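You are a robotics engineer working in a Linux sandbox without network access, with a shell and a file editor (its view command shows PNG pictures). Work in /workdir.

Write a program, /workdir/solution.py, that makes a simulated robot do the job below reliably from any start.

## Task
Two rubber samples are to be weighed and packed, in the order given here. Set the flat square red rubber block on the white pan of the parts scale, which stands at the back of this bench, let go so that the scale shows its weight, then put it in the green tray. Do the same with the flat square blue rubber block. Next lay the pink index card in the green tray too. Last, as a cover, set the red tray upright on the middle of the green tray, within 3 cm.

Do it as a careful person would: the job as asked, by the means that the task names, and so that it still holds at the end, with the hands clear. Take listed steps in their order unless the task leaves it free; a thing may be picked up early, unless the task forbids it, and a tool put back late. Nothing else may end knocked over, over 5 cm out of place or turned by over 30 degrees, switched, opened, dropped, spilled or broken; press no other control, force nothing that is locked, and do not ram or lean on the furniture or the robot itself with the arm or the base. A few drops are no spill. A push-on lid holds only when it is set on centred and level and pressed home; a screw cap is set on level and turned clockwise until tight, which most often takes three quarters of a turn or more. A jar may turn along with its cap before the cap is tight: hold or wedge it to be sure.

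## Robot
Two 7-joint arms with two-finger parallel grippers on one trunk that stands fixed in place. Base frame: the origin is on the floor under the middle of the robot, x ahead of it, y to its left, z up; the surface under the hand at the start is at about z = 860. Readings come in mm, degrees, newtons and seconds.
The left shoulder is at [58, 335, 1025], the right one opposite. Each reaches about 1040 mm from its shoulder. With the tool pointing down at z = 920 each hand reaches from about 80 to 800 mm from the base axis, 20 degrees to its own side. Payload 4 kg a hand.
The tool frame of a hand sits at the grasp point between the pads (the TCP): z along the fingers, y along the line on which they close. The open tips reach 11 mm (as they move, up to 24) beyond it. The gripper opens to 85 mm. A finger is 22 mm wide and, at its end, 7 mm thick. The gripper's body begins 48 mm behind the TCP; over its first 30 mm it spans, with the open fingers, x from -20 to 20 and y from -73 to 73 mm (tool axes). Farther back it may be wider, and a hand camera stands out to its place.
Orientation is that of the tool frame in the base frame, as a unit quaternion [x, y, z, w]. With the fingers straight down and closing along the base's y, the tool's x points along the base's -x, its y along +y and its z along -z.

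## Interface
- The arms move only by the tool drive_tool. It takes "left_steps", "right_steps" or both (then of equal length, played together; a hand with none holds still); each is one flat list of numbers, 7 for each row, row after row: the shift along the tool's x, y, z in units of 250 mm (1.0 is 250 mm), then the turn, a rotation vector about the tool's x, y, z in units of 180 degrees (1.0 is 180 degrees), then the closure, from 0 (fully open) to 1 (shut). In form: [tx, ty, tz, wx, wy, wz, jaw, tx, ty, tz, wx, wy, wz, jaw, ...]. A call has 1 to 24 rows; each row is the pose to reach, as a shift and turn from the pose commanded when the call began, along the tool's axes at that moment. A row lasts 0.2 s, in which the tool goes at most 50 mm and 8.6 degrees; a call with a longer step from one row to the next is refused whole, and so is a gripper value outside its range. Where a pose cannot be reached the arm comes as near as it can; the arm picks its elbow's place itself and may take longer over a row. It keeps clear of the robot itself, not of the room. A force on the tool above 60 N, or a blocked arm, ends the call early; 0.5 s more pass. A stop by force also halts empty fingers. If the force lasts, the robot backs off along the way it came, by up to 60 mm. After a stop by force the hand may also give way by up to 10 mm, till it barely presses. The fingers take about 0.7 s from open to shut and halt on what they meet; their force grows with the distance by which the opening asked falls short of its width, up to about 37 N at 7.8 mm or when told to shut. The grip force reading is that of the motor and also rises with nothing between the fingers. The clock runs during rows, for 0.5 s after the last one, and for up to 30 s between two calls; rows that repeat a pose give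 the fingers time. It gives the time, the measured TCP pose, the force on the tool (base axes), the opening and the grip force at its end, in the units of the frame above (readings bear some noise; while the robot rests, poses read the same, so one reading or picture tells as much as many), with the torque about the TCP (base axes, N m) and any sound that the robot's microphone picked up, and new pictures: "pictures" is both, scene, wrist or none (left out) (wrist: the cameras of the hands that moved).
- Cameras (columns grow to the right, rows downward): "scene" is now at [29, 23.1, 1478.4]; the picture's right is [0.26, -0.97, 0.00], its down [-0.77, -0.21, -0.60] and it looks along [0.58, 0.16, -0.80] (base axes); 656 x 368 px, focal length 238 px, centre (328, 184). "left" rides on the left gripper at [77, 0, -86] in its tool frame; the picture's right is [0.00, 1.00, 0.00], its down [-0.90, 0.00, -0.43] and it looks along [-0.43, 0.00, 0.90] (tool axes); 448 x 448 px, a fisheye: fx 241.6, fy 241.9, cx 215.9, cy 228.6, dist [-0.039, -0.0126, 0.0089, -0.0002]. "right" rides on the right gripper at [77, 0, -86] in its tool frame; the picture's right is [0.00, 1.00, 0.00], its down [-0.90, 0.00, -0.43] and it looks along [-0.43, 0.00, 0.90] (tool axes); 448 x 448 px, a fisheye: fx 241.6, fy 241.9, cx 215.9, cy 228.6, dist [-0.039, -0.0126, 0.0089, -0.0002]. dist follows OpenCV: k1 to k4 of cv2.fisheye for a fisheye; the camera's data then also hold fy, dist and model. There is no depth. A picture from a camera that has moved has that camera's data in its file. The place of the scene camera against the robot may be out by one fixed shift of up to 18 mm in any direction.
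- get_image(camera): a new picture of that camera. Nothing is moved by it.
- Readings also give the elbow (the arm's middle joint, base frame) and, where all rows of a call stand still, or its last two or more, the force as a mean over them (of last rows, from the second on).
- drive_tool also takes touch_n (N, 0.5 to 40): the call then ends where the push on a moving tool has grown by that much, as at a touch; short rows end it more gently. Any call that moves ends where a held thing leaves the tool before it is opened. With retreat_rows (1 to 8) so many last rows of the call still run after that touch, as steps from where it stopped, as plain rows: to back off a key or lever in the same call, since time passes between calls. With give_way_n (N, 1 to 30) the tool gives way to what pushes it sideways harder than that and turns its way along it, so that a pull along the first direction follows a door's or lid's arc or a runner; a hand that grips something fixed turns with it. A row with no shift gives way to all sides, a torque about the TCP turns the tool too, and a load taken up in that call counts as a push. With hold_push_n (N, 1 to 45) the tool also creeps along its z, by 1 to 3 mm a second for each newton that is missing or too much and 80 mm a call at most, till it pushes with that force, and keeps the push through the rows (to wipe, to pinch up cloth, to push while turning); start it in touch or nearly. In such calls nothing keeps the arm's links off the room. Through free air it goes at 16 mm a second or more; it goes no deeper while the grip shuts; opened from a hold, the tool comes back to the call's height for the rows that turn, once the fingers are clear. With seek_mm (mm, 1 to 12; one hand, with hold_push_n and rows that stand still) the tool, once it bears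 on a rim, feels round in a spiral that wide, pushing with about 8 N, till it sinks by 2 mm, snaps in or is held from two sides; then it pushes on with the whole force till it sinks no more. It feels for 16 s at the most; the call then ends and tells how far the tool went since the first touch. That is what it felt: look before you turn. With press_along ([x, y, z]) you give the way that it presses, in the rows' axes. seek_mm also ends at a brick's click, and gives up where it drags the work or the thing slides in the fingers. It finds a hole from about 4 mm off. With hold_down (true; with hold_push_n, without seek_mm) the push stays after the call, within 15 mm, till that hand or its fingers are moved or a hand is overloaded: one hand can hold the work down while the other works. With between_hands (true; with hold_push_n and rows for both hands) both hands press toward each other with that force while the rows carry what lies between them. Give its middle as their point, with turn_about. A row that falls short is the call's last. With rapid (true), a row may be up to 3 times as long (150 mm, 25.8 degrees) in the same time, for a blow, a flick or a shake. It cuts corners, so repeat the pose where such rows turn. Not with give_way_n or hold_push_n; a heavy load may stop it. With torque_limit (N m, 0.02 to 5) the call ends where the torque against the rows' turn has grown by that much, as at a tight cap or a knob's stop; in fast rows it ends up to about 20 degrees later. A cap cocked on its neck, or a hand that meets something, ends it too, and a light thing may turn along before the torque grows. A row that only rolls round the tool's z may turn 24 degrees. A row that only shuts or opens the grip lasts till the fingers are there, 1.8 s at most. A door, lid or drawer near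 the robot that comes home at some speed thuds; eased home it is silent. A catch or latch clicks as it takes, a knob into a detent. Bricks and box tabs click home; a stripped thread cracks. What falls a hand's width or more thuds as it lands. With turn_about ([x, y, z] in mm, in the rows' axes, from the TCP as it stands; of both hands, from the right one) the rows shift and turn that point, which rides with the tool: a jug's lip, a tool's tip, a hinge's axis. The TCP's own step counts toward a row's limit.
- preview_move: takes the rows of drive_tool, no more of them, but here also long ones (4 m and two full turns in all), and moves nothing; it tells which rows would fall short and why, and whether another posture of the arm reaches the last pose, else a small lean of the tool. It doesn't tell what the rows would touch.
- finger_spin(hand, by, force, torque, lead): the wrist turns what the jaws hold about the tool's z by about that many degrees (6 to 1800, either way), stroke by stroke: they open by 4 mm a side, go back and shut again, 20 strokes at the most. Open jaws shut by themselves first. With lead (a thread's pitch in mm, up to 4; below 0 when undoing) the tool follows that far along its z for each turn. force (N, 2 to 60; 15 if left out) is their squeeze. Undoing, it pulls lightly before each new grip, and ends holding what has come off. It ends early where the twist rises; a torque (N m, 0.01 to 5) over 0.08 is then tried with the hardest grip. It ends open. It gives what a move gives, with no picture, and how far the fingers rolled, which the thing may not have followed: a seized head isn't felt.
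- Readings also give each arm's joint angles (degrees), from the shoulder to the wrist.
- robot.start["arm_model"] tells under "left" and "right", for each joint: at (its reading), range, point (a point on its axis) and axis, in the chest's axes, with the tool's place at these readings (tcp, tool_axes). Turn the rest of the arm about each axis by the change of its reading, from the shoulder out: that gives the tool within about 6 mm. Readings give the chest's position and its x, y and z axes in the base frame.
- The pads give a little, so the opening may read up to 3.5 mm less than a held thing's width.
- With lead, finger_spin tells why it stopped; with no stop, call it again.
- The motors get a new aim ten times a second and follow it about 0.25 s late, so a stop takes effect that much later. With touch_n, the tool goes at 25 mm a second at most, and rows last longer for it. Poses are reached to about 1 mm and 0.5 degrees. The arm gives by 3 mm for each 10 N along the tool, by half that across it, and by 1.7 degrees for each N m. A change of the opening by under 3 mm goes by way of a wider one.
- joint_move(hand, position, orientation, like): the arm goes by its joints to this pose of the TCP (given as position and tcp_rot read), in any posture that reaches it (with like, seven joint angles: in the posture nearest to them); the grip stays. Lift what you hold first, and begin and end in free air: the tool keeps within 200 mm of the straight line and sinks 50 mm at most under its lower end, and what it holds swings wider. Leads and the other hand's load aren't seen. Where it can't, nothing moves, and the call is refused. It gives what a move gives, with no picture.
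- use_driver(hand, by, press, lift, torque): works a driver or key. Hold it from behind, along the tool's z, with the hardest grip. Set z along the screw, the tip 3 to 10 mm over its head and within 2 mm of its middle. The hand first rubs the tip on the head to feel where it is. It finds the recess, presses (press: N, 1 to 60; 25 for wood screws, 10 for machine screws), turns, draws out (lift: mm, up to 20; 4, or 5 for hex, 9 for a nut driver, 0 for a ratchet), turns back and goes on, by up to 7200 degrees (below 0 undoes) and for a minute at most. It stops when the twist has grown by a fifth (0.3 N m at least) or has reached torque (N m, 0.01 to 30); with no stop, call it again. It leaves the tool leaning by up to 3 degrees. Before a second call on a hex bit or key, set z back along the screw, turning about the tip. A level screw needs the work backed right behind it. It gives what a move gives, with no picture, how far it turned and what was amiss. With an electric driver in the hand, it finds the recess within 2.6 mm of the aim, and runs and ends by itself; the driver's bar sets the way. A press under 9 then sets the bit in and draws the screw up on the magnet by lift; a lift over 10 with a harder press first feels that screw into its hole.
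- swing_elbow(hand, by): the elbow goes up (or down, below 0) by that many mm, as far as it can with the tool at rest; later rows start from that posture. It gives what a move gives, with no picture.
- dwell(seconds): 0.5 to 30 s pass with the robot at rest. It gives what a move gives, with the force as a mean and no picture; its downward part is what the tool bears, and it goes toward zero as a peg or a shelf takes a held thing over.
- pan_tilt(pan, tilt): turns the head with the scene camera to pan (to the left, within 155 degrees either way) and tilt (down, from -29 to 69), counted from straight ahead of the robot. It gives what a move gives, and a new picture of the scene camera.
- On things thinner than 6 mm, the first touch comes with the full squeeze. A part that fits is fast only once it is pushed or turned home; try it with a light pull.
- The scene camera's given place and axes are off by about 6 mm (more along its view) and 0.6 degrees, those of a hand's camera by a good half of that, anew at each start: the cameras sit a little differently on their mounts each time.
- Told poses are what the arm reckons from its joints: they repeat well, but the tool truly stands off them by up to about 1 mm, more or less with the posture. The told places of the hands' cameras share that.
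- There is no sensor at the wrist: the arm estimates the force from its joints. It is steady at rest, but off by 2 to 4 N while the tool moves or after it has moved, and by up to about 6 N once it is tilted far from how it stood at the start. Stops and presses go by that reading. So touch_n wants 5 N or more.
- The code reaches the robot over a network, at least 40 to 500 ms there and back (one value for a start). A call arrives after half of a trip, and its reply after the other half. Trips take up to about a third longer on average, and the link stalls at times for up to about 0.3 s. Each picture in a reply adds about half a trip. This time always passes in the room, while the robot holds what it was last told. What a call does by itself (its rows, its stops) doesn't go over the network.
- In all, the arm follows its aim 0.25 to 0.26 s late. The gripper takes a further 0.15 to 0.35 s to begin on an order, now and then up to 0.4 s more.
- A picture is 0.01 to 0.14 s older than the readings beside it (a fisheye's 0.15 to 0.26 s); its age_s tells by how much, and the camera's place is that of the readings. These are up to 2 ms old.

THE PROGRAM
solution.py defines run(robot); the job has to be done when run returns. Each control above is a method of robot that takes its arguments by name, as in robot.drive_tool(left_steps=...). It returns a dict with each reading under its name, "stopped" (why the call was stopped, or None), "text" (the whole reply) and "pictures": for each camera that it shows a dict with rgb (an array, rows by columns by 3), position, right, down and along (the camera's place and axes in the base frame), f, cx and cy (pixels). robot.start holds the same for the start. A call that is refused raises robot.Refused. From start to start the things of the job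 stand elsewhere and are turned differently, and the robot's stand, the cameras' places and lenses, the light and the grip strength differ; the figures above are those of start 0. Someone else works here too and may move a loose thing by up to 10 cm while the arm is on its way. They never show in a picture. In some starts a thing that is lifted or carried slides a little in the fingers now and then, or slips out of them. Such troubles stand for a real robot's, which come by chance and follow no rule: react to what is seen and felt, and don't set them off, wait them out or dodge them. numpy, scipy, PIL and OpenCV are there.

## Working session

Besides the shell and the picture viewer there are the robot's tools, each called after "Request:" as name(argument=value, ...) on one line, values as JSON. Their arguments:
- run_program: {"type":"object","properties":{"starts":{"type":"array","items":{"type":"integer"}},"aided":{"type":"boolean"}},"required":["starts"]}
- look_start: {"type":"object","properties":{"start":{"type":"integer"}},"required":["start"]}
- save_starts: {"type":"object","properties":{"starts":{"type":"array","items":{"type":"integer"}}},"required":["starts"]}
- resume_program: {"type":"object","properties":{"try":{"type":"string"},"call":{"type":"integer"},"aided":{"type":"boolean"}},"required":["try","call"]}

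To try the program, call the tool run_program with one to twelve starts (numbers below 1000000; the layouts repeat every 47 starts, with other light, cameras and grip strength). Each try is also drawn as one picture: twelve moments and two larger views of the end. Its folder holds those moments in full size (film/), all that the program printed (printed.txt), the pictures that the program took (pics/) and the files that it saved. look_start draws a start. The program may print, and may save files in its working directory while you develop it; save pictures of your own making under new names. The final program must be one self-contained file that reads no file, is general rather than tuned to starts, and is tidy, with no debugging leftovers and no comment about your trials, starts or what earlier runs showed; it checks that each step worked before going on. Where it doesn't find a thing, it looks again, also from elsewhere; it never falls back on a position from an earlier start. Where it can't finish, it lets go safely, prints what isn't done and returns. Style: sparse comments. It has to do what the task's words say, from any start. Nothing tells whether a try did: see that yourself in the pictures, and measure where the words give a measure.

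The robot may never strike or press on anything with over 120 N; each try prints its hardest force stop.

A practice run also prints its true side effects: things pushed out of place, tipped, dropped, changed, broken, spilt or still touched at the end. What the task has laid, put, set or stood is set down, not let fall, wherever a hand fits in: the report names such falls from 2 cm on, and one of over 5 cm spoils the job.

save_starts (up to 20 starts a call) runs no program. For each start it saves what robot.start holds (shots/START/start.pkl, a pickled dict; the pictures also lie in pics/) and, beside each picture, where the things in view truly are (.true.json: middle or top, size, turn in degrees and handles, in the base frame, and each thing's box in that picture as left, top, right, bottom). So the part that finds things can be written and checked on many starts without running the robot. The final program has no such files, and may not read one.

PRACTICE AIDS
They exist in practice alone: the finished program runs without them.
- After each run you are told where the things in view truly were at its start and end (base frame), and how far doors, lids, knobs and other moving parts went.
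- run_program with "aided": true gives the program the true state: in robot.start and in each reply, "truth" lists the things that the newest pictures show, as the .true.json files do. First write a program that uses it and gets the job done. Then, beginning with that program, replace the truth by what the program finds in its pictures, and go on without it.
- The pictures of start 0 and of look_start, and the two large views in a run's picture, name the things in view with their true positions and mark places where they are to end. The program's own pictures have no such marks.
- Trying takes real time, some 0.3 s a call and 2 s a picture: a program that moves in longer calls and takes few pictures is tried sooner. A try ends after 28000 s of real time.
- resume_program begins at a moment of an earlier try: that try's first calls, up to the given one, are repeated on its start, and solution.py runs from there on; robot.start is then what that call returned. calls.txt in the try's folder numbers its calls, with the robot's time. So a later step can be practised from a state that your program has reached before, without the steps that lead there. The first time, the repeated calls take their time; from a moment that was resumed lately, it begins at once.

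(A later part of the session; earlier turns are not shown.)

```bash
cd /workdir; cat dev/p0_head.py dev/p1_see.py
```

```text
"""Weighs two rubber blocks, packs them and an index card in the green tray, and covers it with the red tray.

Lengths are mm, angles degrees, and poses 4 x 4 matrices in the base frame. The left hand does the work.
"""
import collections
import contextlib
import functools
import itertools
import math

import cv2
import numpy as np
from scipy import ndimage
from scipy.spatial.transform import Rotation

BENCH = 860.0
SHOULDER = np.array([60.0, 335.0, 1025.0])
WRIST_TO_TCP = 309.5
NEAREST, FARTHEST = 250.0, 728.0
FULL_OPENING = 85.0
WALL = 4.0
UP = np.array([0.0, 0.0, 1.0])


class Setback(Exception):
    """A step went wrong in a way that a fresh look and another attempt may cure."""


class OutOfReach(Setback):
    """The fingers cannot get at a thing as it lies."""


# ---------------------------------------------------------------- geometry

def pose(position=(0, 0, 0), yaw=0.0, turn=None):
    T = np.eye(4)
    T[:3, :3] = Rotation.from_rotvec((0, 0, yaw) if turn is None else turn, degrees=True).as_matrix()
    T[:3, 3] = position
    return T


def shifted(T, by):
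    T = T.copy()
    T[..., :3, 3] += by
    return T


def apply(T, points):
    return points @ np.swapaxes(T[..., :3, :3], -1, -2) + (T[:3, 3] if T.ndim == 2 else T[..., None, :3, 3])


def inverse(T):
    return np.linalg.inv(T)


def norm(v):
    return np.linalg.norm(v, axis=-1)


def yaw_of(T):
    return np.degrees(np.arctan2(T[..., 1, 0], T[..., 0, 0]))


def tilt_of(T):
    return np.degrees(np.arccos(np.clip(np.abs(T[..., 2, 2]), 0, 1)))


def upward(across):
    """The direction nearest to straight up that is square to the given one."""
    up = UP - across[2] * across
    return up / norm(up)


def wrap(angle, period=360.0):
    return (angle + period / 2) % period - period / 2


def difference(A, B):
    """Distance and angle between two poses."""
    return norm(A[:3, 3] - B[:3, 3]), math.degrees(Rotation.from_matrix(A[:3, :3].T @ B[:3, :3]).magnitude())


def leaning(lean):
    """The rotation that swings a downward axis by |lean| toward the horizontal direction of lean."""
    lean = np.asarray(lean, float)
    axis = np.stack([lean[..., 1], -lean[..., 0], np.zeros(lean.shape[:-1])], -1)
    return Rotation.from_rotvec(axis.reshape(-1, 3), degrees=True).as_matrix().reshape(lean.shape[:-1] + (3, 3))


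def tool_pose(q):
    """Tool pose from (x, y, z, heading, lean x, lean y); at heading 0 the camera is on the robot's side."""
    q = np.asarray(q, float)
    c, s = np.cos(np.radians(q[..., 3])), np.sin(np.radians(q[..., 3]))
    T = np.zeros(q.shape[:-1] + (4, 4))
    T[..., 0, 0], T[..., 0, 1], T[..., 1, 0], T[..., 1, 1], T[..., 2, 2], T[..., 3, 3] = -c, -s, -s, c, -1, 1
    T[..., :3, :3] = leaning(q[..., 4:]) @ T[..., :3, :3]
    T[..., :3, 3] = q[..., :3]
    return T


def wrist_offset(T):
    return T[..., :3, 3] - WRIST_TO_TCP * T[..., :3, 2] - SHOULDER


def azimuth(T):
    offset = wrist_offset(T)
    return np.degrees(np.arctan2(offset[..., 1], offset[..., 0]))


def tool_coordinates(T, near=None):
    """Inverse of tool_pose. The heading is the one within the last joint's travel, or the one nearest to near."""
    z = T[..., :3, 2]
    flat = np.maximum(norm(z[..., :2]), 1e-9)
    lean = z[..., :2] * (np.degrees(np.arctan2(flat, -z[..., 2])) / flat)[..., None]
    level = leaning(-lean) @ T[..., :3, :3]
    near = azimuth(T) + 180 if near is None else near
    heading = near + wrap(yaw_of(level) + 180 - near)
    return np.concatenate([T[..., :3, 3], np.asarray(heading)[..., None], lean], -1)


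def within_reach(T, farthest=FARTHEST):
    """The poses, leant outward about the TCP just as far as the arm needs to reach them."""
    T = np.array(T)
    stack = T.reshape(-1, 4, 4)
    for _ in range(30):
        offset = wrist_offset(stack)
        excess = norm(offset) - farthest
        over = (excess > 0) & (tilt_of(stack) < 64)
        if not over.any():
            break
        lean = offset[over, :2] * (np.minimum(excess[over] / 5.5 + 0.1, 5) / norm(offset[over, :2]))[:, None]
        stack[over, :3, :3] = leaning(lean) @ stack[over, :3, :3]
    return T


# ---------------------------------------------------------------- shapes

def box_corners(low, high):
    return np.array(list(itertools.product(*zip(low, high))), float)


def box_points(low, high, spacing):
    """Points spread over the surface of a box."""
    axes = [np.linspace(a, b, 1 + math.ceil((b - a) / spacing)) for a, b in zip(low, high)]
    points = np.stack(np.meshgrid(*axes), -1).reshape(-1, 3)
    return points[(np.isclose(points, low) | np.isclose(points, high)).any(1)]


def box_distance(points, low, high):
    beyond = np.maximum(np.asarray(low) - points, points - np.asarray(high))
    return norm(np.maximum(beyond, 0)) + np.minimum(beyond.max(-1), 0)


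def tip_reach(opening):
    """How far the fingertips stand out beyond the TCP."""
    return math.sqrt(57.15 ** 2 - (opening / 2 - 5) ** 2) - 32.1


def finger_boxes(opening):
    """Boxes round one finger and its linkage, in the tool's frame."""
    y, z = opening / 2, tip_reach(opening)
    return [((-11, y, z - 14), (11, y + 7.5, z)),
            ((-11, y, z - 26), (11, y + 11, z - 14)),
            ((-13, y, z - 38), (13, y + 16, z - 26)),
            ((-18, y * 0.8, z - 60), (18, y + 31, z - 38)),
            ((-20, 0, -100), (20, 62 + y / 4, z - 60))]


def hand_boxes(opening):
    finger = finger_boxes(opening)
    mirrored = [((a[0], -b[1], a[2]), (b[0], -a[1], b[2])) for a, b in finger]
    palm, camera, wrist = ((-36, -40, -150), (36, 40, -66)), ((35, -24, -130), (102, 24, -68)), \
        ((-47, -47, -300), (82, 47, -150))
    return finger + mirrored + [palm, camera, wrist]


class Thing:
    """A box-shaped part of the job. Its frame sits in the middle of its underside, x along its length."""

    def __init__(self, name, colour, size, corner=0.0, wall=0.0):
        self.name, self.colour, self.size, self.wall = name, colour, np.array(size, float), wall
        self.low, self.high = self.size * (-0.5, -0.5, 0), self.size * (0.5, 0.5, 1)
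        self.middle = self.size * (0, 0, 0.5)
        self.period = 90.0 if size[0] == size[1] else 180.0
        angles = np.radians(np.arange(4)[:, None] * 90 + (np.array([0, 45, 90]) if corner else 45)).ravel()
        signs = np.repeat([[1, 1], [-1, 1], [-1, -1], [1, -1]], len(angles) // 4, 0)
        ring = signs * (self.high[:2] - corner) + corner * np.column_stack([np.cos(angles), np.sin(angles)])
        foot = 3.5 if size[2] > 5 else 0  # the lowest part of a side is lost in its own shadow
        self.vertices = np.array([[x, y, z] for z in (foot, size[2]) for x, y in ring])
        self.points = box_points(self.low, self.high, 16)
        self.pose = self.last_spot = None
        self.views = []  # the views in which a search found it

    @property
    def level(self):
        return self.pose[2, 2] > 0.999

    def flipped(self, T):
        return T @ pose(self.size * UP, turn=(180, 0, 0))

    def lies_within(self, frame, half_size):
        return (np.abs(apply(inverse(frame) @ self.pose, self.vertices)[:, :2]) < half_size).all()

    def distance(self, points):
        local = apply(inverse(self.pose), points)
        distance = box_distance(local, self.low, self.high)
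        if self.wall:
            hollow = box_distance(local, self.low + self.wall, self.high + (-self.wall, -self.wall, 500))
            distance = np.maximum(distance, -hollow)
        return distance


# ---------------------------------------------------------------- seeing

HUES = {"red": (-18, 16, 0.24), "blue": (200, 240, 0.26), "green": (95, 175, 0.14), "yellow": (44, 78, 0.12)}
GLARE = 228  # the bench's brightness from which on pale things begin to burn out
CHANNEL_MIXES = {"red": (1, -0.5, -0.5), "blue": (-0.7, -0.3, 1), "green": (-0.6, 1, -0.4), "pink": (0.9, -1, 0.7)}


def small_motion(x):
    return pose(x[:3], turn=x[3:])


class View:
    """A picture and its camera. Colours are scaled so that the bench is (1, 1, 1)."""

    def __init__(self, picture, correction, tool=None, opening=FULL_OPENING):
        self.picture, self.correction = picture, correction
        self.told = np.eye(4)
        self.told[:3] = np.column_stack([picture[k] for k in ("right", "down", "along", "position")])
        self.told[:3, :3] = Rotation.from_matrix(self.told[:3, :3]).as_matrix()
        self.focal = np.array([picture["f"], picture.get("fy", picture["f"])])
        self.centre = np.array([picture["cx"], picture["cy"]])
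        self.distortion = picture.get("dist")
        self.raw = np.asarray(picture["rgb"], np.float32)
        self.shape = self.raw.shape[:2]
        self.blocked = self.blind_parts(tool, opening)
        self.white = self.bench_colour()
        self.glaring = self.white[1] > GLARE
        self.image = self.raw / self.white
        self.hsv = cv2.cvtColor(cv2.GaussianBlur(self.image, (0, 0), 0.8), cv2.COLOR_RGB2HSV)
        self.masks = {}

    @property
    def camera(self):
        return self.told @ small_motion(self.correction)

    def project(self, points, camera=None):
        camera = self.camera if camera is None else camera
        local = (points - camera[:3, 3]) @ camera[:3, :3]
        off_axis = np.maximum(norm(local[..., :2]), 1e-9)
        angle = np.minimum(np.arctan2(off_axis, local[..., 2]), 1.45)
        radius = np.tan(angle) if self.distortion is None else self.distort(angle)
        return local[..., :2] * (radius / off_axis)[..., None] * self.focal + self.centre

    def distort(self, angle):
        return angle * (1 + sum(k * angle ** (2 * i + 2) for i, k in enumerate(self.distortion)))

    def on_plane(self, pixels, height):
        """Where the rays through the pixels meet a level plane."""
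        offset = (np.asarray(pixels, float) - self.centre) / self.focal
        radius = np.maximum(norm(offset), 1e-9)
        angles = np.linspace(0, 1.45, 300)
        angle = np.arctan(radius) if self.distortion is None else np.interp(radius, self.distort(angles), angles)
        rays = np.concatenate([offset * (np.sin(angle) / radius)[..., None], np.cos(angle)[..., None]], -1)
        camera = self.camera
        rays = rays @ camera[:3, :3].T
        return camera[:3, 3] + rays * ((height - camera[2, 3]) / np.minimum(rays[..., 2], -0.02))[..., None]

    def sample(self, layer, pixels, outside=0, smooth=False):
        return ndimage.map_coordinates(layer, [pixels[..., 1], pixels[..., 0]], order=int(smooth), cval=outside)

    def pixels_per_mm(self, point):
        return self.focal[0] / norm(point - self.camera[:3, 3])

    def silhouette(self, points):
        mask = np.zeros(self.shape, np.uint8)
        cv2.fillConvexPoly(mask, cv2.convexHull(self.project(points).round().astype(np.int32)), 1)
        return mask > 0

    def blind_parts(self, tool, opening):
        blocked = np.zeros(self.shape, bool)
        if self.distortion is not None:
            blocked |= ndimage.binary_opening(self.raw.max(2) < 14, iterations=3)
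        if tool is not None and self.distortion is None:
            for box in hand_boxes(opening):
                blocked |= self.silhouette(apply(tool, box_corners(*box)))
        elif tool is not None:
            hand, window = np.zeros((2, *self.shape), bool)
            for low, high in hand_boxes(opening)[:-2]:
                cuts = np.linspace(low[1], high[1], 5)
                for a, b in zip(cuts, cuts[1:]):
                    part = hand if a * b or high[2] < -62 or opening < 60 else window
                    part |= self.silhouette(apply(tool, box_corners((low[0], a, low[2]), (high[0], b, high[2]))))
            smooth = cv2.GaussianBlur(self.raw, (0, 0), 1)
            black = (self.raw.max(2) < 75) & (smooth[..., 1] < 1.15 * smooth[..., ::2].max(2) + 4)
            black = ndimage.binary_closing(ndimage.binary_opening(black), iterations=3)
            blocked |= ndimage.binary_erosion(hand, iterations=8, border_value=1)
            blocked |= ndimage.binary_dilation(hand | window, iterations=10) & black
        return ndimage.binary_dilation(blocked, iterations=3)

    def hide(self, thing, T):
        """Marks what a held thing covers as blind."""
        covered = np.zeros(self.shape, np.uint8)
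        cv2.fillPoly(covered, [outline(self, thing, T)[1].round().astype(np.int32)], 1)
        self.blocked |= ndimage.binary_dilation(covered, iterations=4)
        self.masks = {}

    def hide_arm(self, joints):
        for a, b in zip(joints, joints[1:]):
            for point in np.linspace(a, b, 10):
                self.blocked |= self.silhouette(point + box_corners((-42,) * 3, (42,) * 3))

    def washes_out(self, thing):
        return self.glaring and thing.colour == "pink"

    def bench_colour(self):
        pixels = np.stack(np.meshgrid(np.arange(0, self.shape[1], 3), np.arange(0, self.shape[0], 3)), -1)
        spots, colours = self.on_plane(pixels, BENCH), self.raw[::3, ::3]
        grey = (np.ptp(colours, axis=-1) < 0.22 * colours.max(-1)) & (colours.max(-1) > 70) & ~self.blocked[::3, ::3]
        near = grey & (np.abs(spots[..., 0] - 650) < 450) & (np.abs(spots[..., 1] - 70) < 230)
        colours = colours[near if near.sum() > 300 else grey]
        if len(colours) < 50:
            return np.full(3, 200, np.float32)
        brightness = colours.sum(1)
        colours = colours[brightness > 0.72 * np.percentile(brightness, 75)]
        greenish = colours[:, 1] / colours.sum(1)
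        return np.median(colours[greenish >= np.percentile(greenish, 35)], 0).astype(np.float32)

    def mask(self, colour):
        if colour not in self.masks:
            hue, saturation, value = np.moveaxis(self.hsv, 2, 0)
            if colour == "pink":
                red, green, blue = np.moveaxis(cv2.GaussianBlur(self.image, (0, 0), 1.0), 2, 0)
                magenta = (np.minimum(red, blue) - green > 0.022) & (value > 0.85)
                glaring = (np.maximum(red, blue) - green > 0.04) & (green > 1.0) & (self.raw.max(2) > 245) \
                    & (blue - green > -0.03)
                mask = (magenta | glaring) & (saturation < 0.34)
            else:
                lowest, highest, least = HUES[colour]
                mask = ((hue - lowest) % 360 < highest - lowest) & (saturation > least) & (saturation * value > 0.04)
            self.masks[colour] = (mask & ~self.blocked).astype(np.uint8)
        return self.masks[colour]

    def share_without(self, thing):
        """How much of the place where a thing should show is seen to lack its colour."""
        coloured = ndimage.binary_dilation(self.mask(thing.colour), iterations=2)
        return self.sample(~self.blocked & ~coloured, self.project(apply(thing.pose, thing.points))).mean()

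    def blobs(self, colour, least_pixels=8):
        mask = self.mask(colour)
        if colour == "pink":
            mask = cv2.morphologyEx(mask, cv2.MORPH_OPEN, np.ones((3, 3), np.uint8))
        mask = cv2.morphologyEx(mask, cv2.MORPH_CLOSE, np.ones((3, 3), np.uint8))
        contours, _ = cv2.findContours(mask, cv2.RETR_EXTERNAL, cv2.CHAIN_APPROX_NONE)
        return [c[:, 0].astype(float) for c in contours if cv2.contourArea(c) >= least_pixels]


def outline(view, thing, T):
    """Points on the thing's silhouette (in its own frame), their pixels, and outward normals in the picture."""
    origin, corners = view.camera[:3, 3], apply(T, thing.vertices)
    ahead = ((corners - origin) / norm(corners - origin)[:, None]).mean(0)
    across = np.linalg.svd(ahead[None])[2][1:]
    flat = (corners - origin) @ across.T / np.maximum((corners - origin) @ ahead, 1)[:, None]
    first = cv2.convexHull((flat * 1000).astype(np.float32), returnPoints=False)[:, 0]
    second = np.roll(first, -1)
    lengths = norm(view.project(corners[first]) - view.project(corners[second]))
    ends = np.concatenate([[0], np.cumsum(lengths + 1e-6)])
    count = int(np.clip(ends[-1] / 2, 24, 160))
    along = (np.arange(count) + 0.5) / count * ends[-1]
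    edge = np.searchsorted(ends, along) - 1
    direction = thing.vertices[second[edge]] - thing.vertices[first[edge]]
    points = thing.vertices[first[edge]] + direction * ((along - ends[edge]) / np.diff(ends)[edge])[:, None]
    pixels = view.project(apply(T, points))
    tangents = view.project(apply(T, points + 0.01 * direction)) - pixels
    normals = tangents[:, ::-1] * (1, -1) / np.maximum(norm(tangents), 1e-9)[:, None]
    normals *= np.sign(((pixels - pixels.mean(0)) * normals).sum())
    return points, pixels, normals


class Edges:
    """Where the border of the thing's colour really runs, near its silhouette at the pose T."""

    def __init__(self, view, thing, T, span):
        points, pixels, normals = outline(view, thing, T)
        scale = view.pixels_per_mm(T[:3, 3])
        reach = max(2.5, span * scale)
        steps = np.arange(-round(2 * reach) - 6, round(2 * reach) + 7) / 2
        lines = pixels[:, None] + steps[:, None] * normals[:, None]
        inside = view.sample(view.mask(thing.colour), lines) > 0
        blocked = view.sample(view.blocked.astype(np.uint8), lines, outside=1) > 0
        profile = view.sample(view.image @ np.float32(CHANNEL_MIXES[thing.colour]), lines, smooth=True)
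        fall = -ndimage.gaussian_filter1d(profile, 1.5, axis=1, order=1)
        border = (inside[:, :-12] | inside[:, 2:-10]) & ~inside[:, 12:] & ~blocked[:, 12:] & ~blocked[:, :-12]
        score = border * fall[:, 6:-6] * np.exp(-0.5 * (steps[6:-6] / reach) ** 2)
        row, at = np.arange(len(points)), score.argmax(1) + 6
        before, peak, after = fall[row, at - 1], fall[row, at], fall[row, at + 1]
        offset = steps[at] + np.clip((after - before) / np.maximum(4 * (2 * peak - before - after), 1e-6), -0.5, 0.5)
        found = score.max(1) > 0.004
        middle = len(steps) // 2
        self.view, self.total = view, len(points)
        self.visible = (~blocked[:, middle - 6:middle + 7].any(1) | found).sum()
        self.tolerance = 0.9 + 0.7 * scale
        self.points, self.normals = points[found], normals[found]
        self.pixels = (pixels + offset[:, None] * normals)[found]
        self.weights = np.where(self.points[:, 2] > thing.size[2] - 2.5, 1, 0.45)

    def errors(self, T, camera=None):
        offsets = self.view.project(apply(T, self.points), camera) - self.pixels
        return (offsets * self.normals).sum(1) * self.weights


def solve(errors, x, sigma, width, rounds=4):
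    """Robust least squares with a zero-mean prior of spread sigma. Returns the solution and its spread."""
    x, free = np.array(x, float), np.flatnonzero(sigma)
    prior, steps = np.diag(1 / np.asarray(sigma, float)[free] ** 2), 0.01 * np.eye(len(x))[free]
    for _ in range(rounds):
        e = errors(x)
        J = np.column_stack([(errors(x + step) - e) / 0.01 for step in steps])
        weighted = J.T / (1 + (e / width) ** 2) / width ** 2
        covariance = np.linalg.inv(weighted @ J + prior)
        x[free] -= covariance @ (weighted @ e + prior @ x[free])
    spread = np.zeros(len(x))
    spread[free] = np.sqrt(np.diag(covariance))
    return x, spread


FLAT = (60, 60, 0, 0, 0, 40)


class Sighting:
    """The thing's model fitted to the views, from a guess; sigma is its freedom along and about the pivot's axes."""

    def __init__(self, views, thing, guess, sigma=FLAT, spans=(25, 12, 5, 3), pivot=None):
        pivot = pose(apply(guess, thing.middle)) if pivot is None else pivot
        local = inverse(pivot) @ guess

        def placed(x):
            return pivot @ small_motion(x) @ local

        x = np.zeros(6)
        for span in spans:
            self.edges = [Edges(view, thing, placed(x), span) for view in views]
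            width = max(0.8, span * views[-1].pixels_per_mm(pivot[:3, 3]) / 4)
            x, self.spread = solve(lambda x: np.concatenate([e.errors(placed(x)) for e in self.edges]), x, sigma, width)
        self.pose = placed(x)
        agreeing = sum((np.abs(e.errors(self.pose)) < e.tolerance).sum() for e in self.edges)
        visible = sum(e.visible for e in self.edges)
        self.support = agreeing / max(visible, 1)
        self.coverage = agreeing / sum(e.total for e in self.edges)
        self.score = self.support * self.coverage
        self.uncertainty = max(self.spread[:3].max(), math.radians(self.spread[3:].max()) * thing.size[0] / 2)

    def good(self, uncertainty=2.5, coverage=0.5):
        return self.support > 0.72 and self.coverage > coverage and self.uncertainty < uncertainty


def in_work_area(point):
    return 120 < point[0] < 1120 and -480 < point[1] < 420


def sightings(view, thing, height=BENCH):
    """Fits of the thing, lying flat at that height, to each blob of its colour; the best comes first."""
    found = []
    for contour in view.blobs(thing.colour):
        spots = view.on_plane(contour, height + thing.size[2] * 0.6)
        (x, y), sides, yaw = cv2.minAreaRect(spots[:, :2].astype(np.float32))
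        if not in_work_area((x, y)) or not 0.25 < np.prod(sides) / np.prod(thing.size[:2]) < 3.5:
            continue
        fits = [Sighting([view], thing, pose((x, y, height), yaw + turn))
                for turn in np.arange(0, thing.period, 45)]
        found.append(max(fits, key=lambda s: s.score))
    return sorted(found, key=lambda s: -s.score)


def calibrate(correction, seen):
    """The correction of a camera's mount that makes its (view, thing, pose) sightings agree best."""
    things = list(dict.fromkeys(thing for _, thing, _ in seen))
    centres = {t: np.median([T[:3, 3] for _, thing, T in seen if thing is t], 0) for t in things}
    seen = [(view, thing, T) for view, thing, T in seen if norm(T[:3, 3] - centres[thing]) < 16]
    if len(seen) < 4:
        return correction
    base = {thing: T for _, thing, T in seen}
    edges = [(thing, Edges(view, thing, T @ pose(yaw=turns * thing.period), 3)) for view, thing, T in seen
             for turns in [round(float(yaw_of(base[thing]) - yaw_of(T)) / thing.period)]]

    def errors(x):
        mount = small_motion(x[:6])
        poses = {thing: shifted(T @ pose(yaw=turn), (dx, dy, 0))
                 for (thing, T), (dx, dy, turn) in zip(base.items(), x[6:].reshape(-1, 3))}
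        return np.concatenate([e.errors(poses[thing], e.view.told @ mount) for thing, e in edges])

    x = np.concatenate([correction, np.zeros(3 * len(base))])
    for width in 6, 2, 0.8:
        x, _ = solve(errors, x, [2, 2, 2, 0.25, 0.25, 0.25] + [50, 50, 30] * len(base), width)
    return x[:6]


def align(views, things):
    """Corrects the mount of the views' camera so that things whose poses are known fall on their outlines."""
    correction = views[0].correction
    for span in (30, 15, 8, 5) if things else ():
        edges = [(thing, Edges(view, thing, thing.pose, span)) for view in views for thing in things]
        correction[:], _ = solve(
            lambda x: np.concatenate([e.errors(thing.pose, e.view.told @ small_motion(x)) for thing, e in edges]),
            correction, (12, 12, 12, 0.6, 0.6, 0.6), max(0.6, span / 12))


PAN_TOP, PAN_HALF = BENCH + 38, 83.0
BUTTON_HEIGHT, BUTTON_PITCH, TARE_TO_PAN = BENCH + 60, 53.0, (180.0, -68.0)
SCALE_BOXES = [((-90, -90, -38), (90, 90, 0)), ((-275, 50, -38), (-85, 90, 42)),
               ((-275, 10, -38), (-85, 50, 68)), ((-275, -90, -38), (-85, 10, 112))]


def find_pan(view):
    """Pose of the scale's pan from the row of controls beside it: blue button, yellow button, red switch."""
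    def spots(colour, height, widest):
        for contour in view.blobs(colour, 3):
            outline_on_panel = view.on_plane(contour, height)[:, :2].astype(np.float32)
            centre, radius = cv2.minEnclosingCircle(outline_on_panel)
            if 4 < radius < widest and in_work_area(centre):
                moments = cv2.moments(outline_on_panel)
                yield np.array([moments["m10"], moments["m01"]]) / moments["m00"]

    switches = list(spots("red", BUTTON_HEIGHT + 6, 24))
    for hold, tare in itertools.product(spots("blue", BUTTON_HEIGHT, 16), spots("yellow", BUTTON_HEIGHT, 16)):
        row = tare - hold
        if abs(norm(row) - BUTTON_PITCH) < 7 and any(norm(tare + row - s) < 18 for s in switches):
            return pose((*tare, PAN_TOP), math.degrees(math.atan2(row[1], row[0]))) @ pose((*TARE_TO_PAN, 0))
    return None


class Clutter:
    """Heights of whatever stands on the bench: space is free where views saw bare bench behind it."""

    CELL = 8.0
    CORNER = np.array([80.0, -520.0])
    EDGE_YS = np.arange(120, 500, 2.0)

    def __init__(self):
        xs, self.ys = (np.arange(n) * self.CELL + start for n, start in zip((135, 130), self.CORNER))
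        self.voxels = np.stack(np.meshgrid(xs, self.ys, BENCH + np.arange(5, 130, 10.0), indexing="ij"), -1)
        self.seen, self.bare = np.zeros((2, *self.voxels.shape[:3]), int)
        self.cleared = np.zeros(self.voxels.shape[:2], bool)
        self.edge_votes = np.zeros(len(self.EDGE_YS) - 1)

    @staticmethod
    def bare_pixels(view):
        slope = np.hypot(*np.gradient(np.log(cv2.GaussianBlur(view.image.mean(2), (0, 0), 1.1) + 0.05)))
        hue, saturation, value = np.moveaxis(view.hsv, 2, 0)
        stain = (hue > 44) & (hue < 70) & (value > 0.9)
        plain = (slope < 0.022) & ((saturation < 0.16) & (value > 0.62) & (value < 1.17) | stain) & ~view.blocked
        labels, count = ndimage.label(ndimage.binary_erosion(plain, iterations=3))
        rows, columns = np.nonzero(labels)
        distances = norm(view.on_plane(np.column_stack([columns, rows]), BENCH) - view.camera[:3, 3])
        areas = np.bincount(labels[rows, columns], (distances / view.focal[0]) ** 2, count + 1)
        return ndimage.binary_dilation((areas > 7000)[labels], iterations=4) & plain

    def add(self, view):
        pixels = view.project(self.voxels)
        self.bare += view.sample(self.bare_pixels(view), pixels)
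        self.seen += view.sample(~view.blocked & (view.hsv[..., 1] < 0.16) & (view.hsv[..., 2] > 0.85), pixels)

    def add_edge(self, view):
        """Collects evidence for where the light bench gives way to the darker floor on the left."""
        strip = np.stack(np.meshgrid(np.arange(280, 900, 8.0), self.EDGE_YS, [BENCH], indexing="ij"), -1)[:, :, 0]
        pixels = view.project(strip)
        usable = view.sample(~view.blocked & (view.hsv[..., 1] < 0.16), pixels) & (strip[..., 1] > view.camera[1, 3])
        falls = -np.diff(view.sample(view.hsv[..., 2], pixels, smooth=True), axis=1)
        self.edge_votes += (np.clip(falls, -0.1, 0.1) * (usable[:, 1:] & usable[:, :-1])).sum(0)

    @property
    def left_edge(self):
        return self.EDGE_YS[ndimage.gaussian_filter1d(self.edge_votes, 1).argmax()] + 1

    def heights(self):
        solid = self.bare <= 0.3 * self.seen
        footing = solid[:, :, 0] & solid[:, :, 1] & ~self.cleared & (self.ys < self.left_edge - 30)
        footing = ndimage.binary_opening(footing, np.ones((3, 3)))
        columns = ndimage.grey_closing(solid.astype(np.uint8), size=(1, 1, 3))
        return BENCH + ndimage.grey_opening(np.cumprod(columns, 2).sum(2) * 10.0 * footing, size=(2, 2))

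    def cells(self, points):
        cells = np.round((points[..., :2] - self.CORNER) / self.CELL).astype(int)
        return tuple(np.moveaxis(np.clip(cells, 0, np.array(self.cleared.shape) - 1), -1, 0))
```

```bash
cd /workdir; cat dev/p2_search.py dev/p3_arm.py
```

```text
# ---------------------------------------------------------------- things that lie anyhow

BOX_SIGNS = box_corners((-1, -1, -1), (1, 1, 1))
BOX_EDGES = np.array([(a, b) for a, b in itertools.combinations(range(8), 2) if b - a in (1, 2, 4) and not a & (b - a)])
EDGE_FACES = BOX_SIGNS[BOX_EDGES].mean(1)


class Chart:
    """A view redrawn from above at 1 px per mm round a spot, with the strength of its edges in each direction."""

    HALF, DIRECTIONS = 170, 12

    def __init__(self, view, thing, spot, lookalikes=()):
        self.thing, self.eye = thing, view.camera[:3, 3]
        self.origin = np.array([spot[0] - self.HALF, spot[1] - self.HALF, BENCH + 20])
        span = np.arange(2 * self.HALF + 1)
        pixels = view.project(self.origin + np.stack(np.meshgrid(span, span, [0]), -1)[:, :, 0]).astype(np.float32)
        self.blind = view.sample(view.blocked.astype(np.uint8), pixels, outside=1) > 0
        self.colour = ndimage.binary_dilation(view.sample(view.mask(thing.colour), pixels) > 0, iterations=2)
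        image = cv2.GaussianBlur(np.log(cv2.remap(view.image, pixels, None, cv2.INTER_LINEAR) + 0.15), (0, 0), 0.8)
        gy, gx = np.gradient(image, axis=(0, 1))
        known = self.blind.astype(np.uint8)
        for other in lookalikes:
            for low, high in (other.low, other.high), (other.low + other.wall, other.high - (other.wall, other.wall, 0)):
                for a, b in self.project(apply(other.pose, box_corners(low, high)))[BOX_EDGES].round().astype(int):
                    cv2.line(known, tuple(a.tolist()), tuple(b.tolist()), 1, 5)
        self.layers = []
        for angle in np.arange(self.DIRECTIONS) * np.pi / self.DIRECTIONS:
            across = norm(gy * math.cos(angle) - gx * math.sin(angle))
            along = norm(gx * math.cos(angle) + gy * math.sin(angle))
            sharp = np.maximum(across - along - 0.7 * cv2.GaussianBlur(across, (0, 0), 3), 0)
            self.layers.append(np.where(known, 0.15, sharp / (sharp + 0.03)).astype(np.float32))
        self.soften(0)

    def soften(self, slack):
        disc = cv2.getStructuringElement(cv2.MORPH_ELLIPSE, (2 * int(slack) + 1,) * 2)
        self.strength = np.array([cv2.GaussianBlur(cv2.dilate(layer, disc), (0, 0), 0.5 + slack * 0.7)
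                                  for layer in self.layers])

    def project(self, points):
        rays = points - self.eye
        scale = (self.origin[2] - self.eye[2]) / np.minimum(rays[..., 2:], -1)
        return self.eye[:2] - self.origin[:2] + rays[..., :2] * scale

    def index(self, spots):
        spots = np.clip(spots + 0.5, 0, 2 * self.HALF).astype(int)
        return spots[..., 1], spots[..., 0]

    def scores(self, middles, turns):
        """For each pose: how strong the visible edges are, times how well the colour fills the shape."""
        half = self.thing.size / 2
        corners = self.project(middles[:, None] + (BOX_SIGNS * half) @ np.swapaxes(turns, 1, 2))
        eye = np.einsum("ni,nij->nj", self.eye - middles, turns)
        facing = (eye[:, None] * EDGE_FACES > half).sum(-1)
        start, run = corners[:, BOX_EDGES[:, 0]], np.diff(corners[:, BOX_EDGES], axis=2)[:, :, 0]
        spots = start[:, :, None] + run[:, :, None] * np.linspace(0.1, 0.9, 5)[:, None]
        direction = np.round(np.arctan2(run[..., 1], run[..., 0]) * self.DIRECTIONS / np.pi).astype(int)
        weights = np.array([0, 1, 0.4, 0])[facing] * norm(run)
        strength = self.strength[(direction[..., None] % self.DIRECTIONS, *self.index(spots))].mean(-1)
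        inner = self.index(0.75 * spots[:, :, ::2] + 0.25 * corners.mean(1)[:, None, None])
        fill = (self.colour | self.blind)[inner].mean((1, 2))
        return (strength * weights).sum(1) / (weights.sum(1) + 1e-6) * fill ** 2


def refine(charts, middles, turns, slacks, rng):
    """Lets the best of many poses climb toward better agreement with the charts. Returns the winner and its score."""
    thing = charts[0].thing
    for slack in slacks:
        for chart in charts:
            chart.soften(slack)
        scores = np.mean([np.concatenate([chart.scores(m, t) for m, t in zip(np.array_split(middles, 10),
                                                                          np.array_split(turns, 10))])
                          for chart in charts], 0)
        best = np.argsort(-scores)[:int(12 + 40 * slack)]
        middles, turns, scores = middles[best], turns[best], scores[best]
        count, tries = len(best), int(60 / (1 + slack))
        for _ in range(6):
            noise = rng.normal(size=(count * tries, 6)) * (0.4 + slack * 0.7) * rng.uniform(0.3, 1.5, (count * tries, 1))
            moved = np.repeat(middles, tries, 0) + noise[:, :3]
            turned = Rotation.from_rotvec(noise[:, 3:] * 2.5 / thing.size[0]).as_matrix() @ np.repeat(turns, tries, 0)
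            trial = np.mean([chart.scores(moved, turned) for chart in charts], 0)
            pick = trial.reshape(count, tries).argmax(1) + np.arange(count) * tries
            better = trial[pick] > scores
            middles[better], turns[better], scores[better] = moved[pick][better], turned[pick][better], trial[pick][better]
    T = np.eye(4)
    T[:3, :3] = turns[scores.argmax()]
    return shifted(T, middles[scores.argmax()] - T[:3, :3] @ thing.middle), scores.max()


def search(charts, floor, rng, count=50000):
    """The pose of a thing, resting anyhow on floor(points), that best fits the charts; and its score."""
    thing, first = charts[0].thing, charts[0]
    span = np.arange(50, 2 * Chart.HALF - 50, 3)
    cells = (first.origin + np.stack(np.meshgrid(span, span, np.arange(-20, 45, 5)), -1)).reshape(-1, 3)
    spots = [chart.index(chart.project(cells)) for chart in charts]
    coloured = np.array([chart.colour[at] for chart, at in zip(charts, spots)])
    cells = cells[(coloured | [chart.blind[at] for chart, at in zip(charts, spots)]).all(0) & (coloured.sum(0) > 1)]
    if len(cells) == 0:
        return None, 0.0
    steepest = 90 if thing.size[0] < 50 else 60
    pitch = np.clip(rng.uniform(-0.6, 1.4 if steepest == 90 else 1, count), 0, 1) * steepest
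    angles = np.column_stack([rng.uniform(0, 360, count), pitch, rng.integers(0, 4, count) * 90.0])
    angles[::4, 2] = rng.uniform(0, 360, len(angles[::4]))
    turns = Rotation.from_euler("ZXZ", angles, degrees=True).as_matrix()
    middles = cells[rng.integers(0, len(cells), count)] + rng.uniform(-1.5, 1.5, (count, 3))
    resting = floor(middles) + np.abs(turns[:, 2]) @ thing.size / 2
    middles[:, 2] = np.where(rng.random(count) < 0.7, resting, np.maximum(resting, middles[:, 2]))
    return refine(charts, middles, turns, (4, 2, 1, 0), rng)


def label_contrast(views, block, T):
    """How much paler the palest spot of the block's upper face is than the face, in the view that shows it best."""
    face = apply(T, box_points((-15, -15, block.size[2]), (15, 15, block.size[2] + 0.01), 1.5))
    contrasts = []
    for view in views:
        ray, pixels = view.camera[:3, 3] - face.mean(0), view.project(face)
        saturation = view.sample(view.hsv[..., 1], pixels, smooth=True)
        if ray @ T[:3, 2] > 0.3 * norm(ray) and not view.sample(view.blocked, pixels, outside=1).any():
            contrasts.append((ray @ T[:3, 2] / norm(ray) ** 2, 1 - np.percentile(saturation, 2) / np.median(saturation)))
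    return max(contrasts, default=(0, 0))
# ---------------------------------------------------------------- motion

def measured_pose(reply, side):
    T = np.eye(4)
    T[:3, :3] = Rotation.from_quat(reply[side + "_tcp_rot"]).as_matrix()
    T[:3, 3] = reply[side + "_position"]
    return T


def rows_for(origin, poses, closure):
    steps = inverse(origin) @ np.asarray(poses)
    turns = Rotation.from_matrix(steps[:, :3, :3]).as_rotvec(degrees=True)
    for previous, turn in zip(turns, turns[1:]):
        if norm(turn - previous) > 180:
            turn *= 1 - 360 / norm(turn)
    return np.column_stack([steps[:, :3, 3] / 250, turns / 180, np.full(len(steps), closure)]).ravel().tolist()


def interpolate(a, b, step, turn=6.0):
    """Poses from tool coordinates a (left out) to b, in steps of at most step mm and turn degrees."""
    count = max(1, math.ceil(max(norm(b[:3] - a[:3]) / step, norm(b[3:] - a[3:]) / turn)))
    while True:
        poses = within_reach(tool_pose(np.linspace(a, b, count + 1)), FARTHEST + 3)
        if max(difference(A, B)[1] for A, B in zip(poses, poses[1:])) < 8:
            return poses[1:]
        count += 1 + count // 3


class Arm:
    def __init__(self, robot):
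        self.robot = robot
        self.reply = robot.start
        self.closure = float(np.clip(1 - self.opening / FULL_OPENING, 0, 1))
        self.heading = azimuth(self.pose) + 180 - self.reply["left_joint angles"][6]

    @property
    def pose(self):
        return measured_pose(self.reply, "left")

    @property
    def coordinates(self):
        return tool_coordinates(self.pose, self.heading)

    @property
    def opening(self):
        return self.reply["left_opening"]

    @property
    def joints(self):
        return SHOULDER, np.array(self.reply["left_elbow"]), SHOULDER + wrist_offset(self.pose)

    @property
    def wound_up(self):
        angles = self.reply["left_joint angles"]
        return abs(angles[0] + azimuth(self.pose)) > 85 or abs(angles[2]) > 110 or abs(angles[4]) > 120

    def swing_to(self, goal):
        """Goes by the joints to tool coordinates in free air, and arrives with the elbow up and the shoulder unwound."""
        T = tool_pose(goal)
        like = [-azimuth(T), 10, 0, 90, 0, 80, azimuth(T) + 180 - goal[3]]
        try:
            self.reply = self.robot.joint_move(hand="left", position=goal[:3].tolist(), like=[float(a) for a in like],
                                               orientation=Rotation.from_matrix(T[:3, :3]).as_quat().tolist())
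        except self.robot.Refused:
            return False
        self.heading = goal[3]
        return True

    def drive(self, rows, **options):
        try:
            self.reply = self.robot.drive_tool(left_steps=rows, **options)
        except self.robot.Refused as refusal:
            raise Setback(f"a move was refused ({refusal})")
        return self.reply["stopped"]

    def path(self, waypoints, step, turn=6.0):
        """Poses from here through the waypoints, which are poses or tool coordinates."""
        stops = [self.coordinates] + [tool_coordinates(w) if w.ndim == 2 else w for w in waypoints]
        return np.concatenate([interpolate(a, b, step, turn) for a, b in zip(stops, stops[1:])])

    def move(self, *waypoints, step=40.0, turn=6.0, **options):
        """Goes through the waypoints; returns why the arm stopped on the way, or None."""
        poses = self.path(waypoints, step, turn)
        poses = np.concatenate([poses, poses[-1:], poses[-1:]])
        for part in np.array_split(poses, math.ceil(len(poses) / 20)):
            stopped = self.drive(rows_for(self.pose, part, self.closure), **options)
            self.heading = tool_coordinates(self.pose, self.heading)[3]
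            if stopped:
                return stopped
            distance, angle = difference(self.pose, part[-1])
            if distance > 8 or angle > 4:
                return "out of reach"
        return None

    def can_follow(self, *waypoints):
        poses = self.path(waypoints, 60.0, 12.0)
        poses = poses[np.unique(np.linspace(0, len(poses) - 1, 24).round().astype(int))]
        try:
            return "fall short" not in self.robot.preview_move(left_steps=rows_for(self.pose, poses, self.closure))["text"]
        except self.robot.Refused:
            return False

    def wait(self):
        return self.drive([0, 0, 0, 0, 0, 0, self.closure] * 3)

    def set_opening(self, width):
        self.closure = float(np.clip(1 - width / FULL_OPENING, 0, 1))
        for _ in range(3):
            if not self.wait():
                break

    def picture(self):
        """The hand camera's picture, taken once the arm has settled."""
        self.drive([0, 0, 0, 0, 0, 0, self.closure], pictures="wrist")
        pictures = self.reply.get("pictures") or {}
        return pictures["left"] if "left" in pictures else self.robot.get_image(camera="left")["pictures"]["left"]

    def park_right_hand(self):
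        start = tool_coordinates(measured_pose(self.reply, "right"), near=0.0)
        raised = np.array([start[0], start[1], max(start[2], 1150.0), start[3], 0, 0])
        for a, b in (start, raised), (raised, np.array([300.0, -580.0, 1200.0, -90.0, 0, 0])):
            poses = tool_pose(np.linspace(a, b, 2 + int(max(norm(b[:3] - a[:3]) / 30, norm(b[3:] - a[3:]) / 6))))
            self.reply = self.robot.drive_tool(right_steps=rows_for(poses[0], poses[1:25], 0.0))
```

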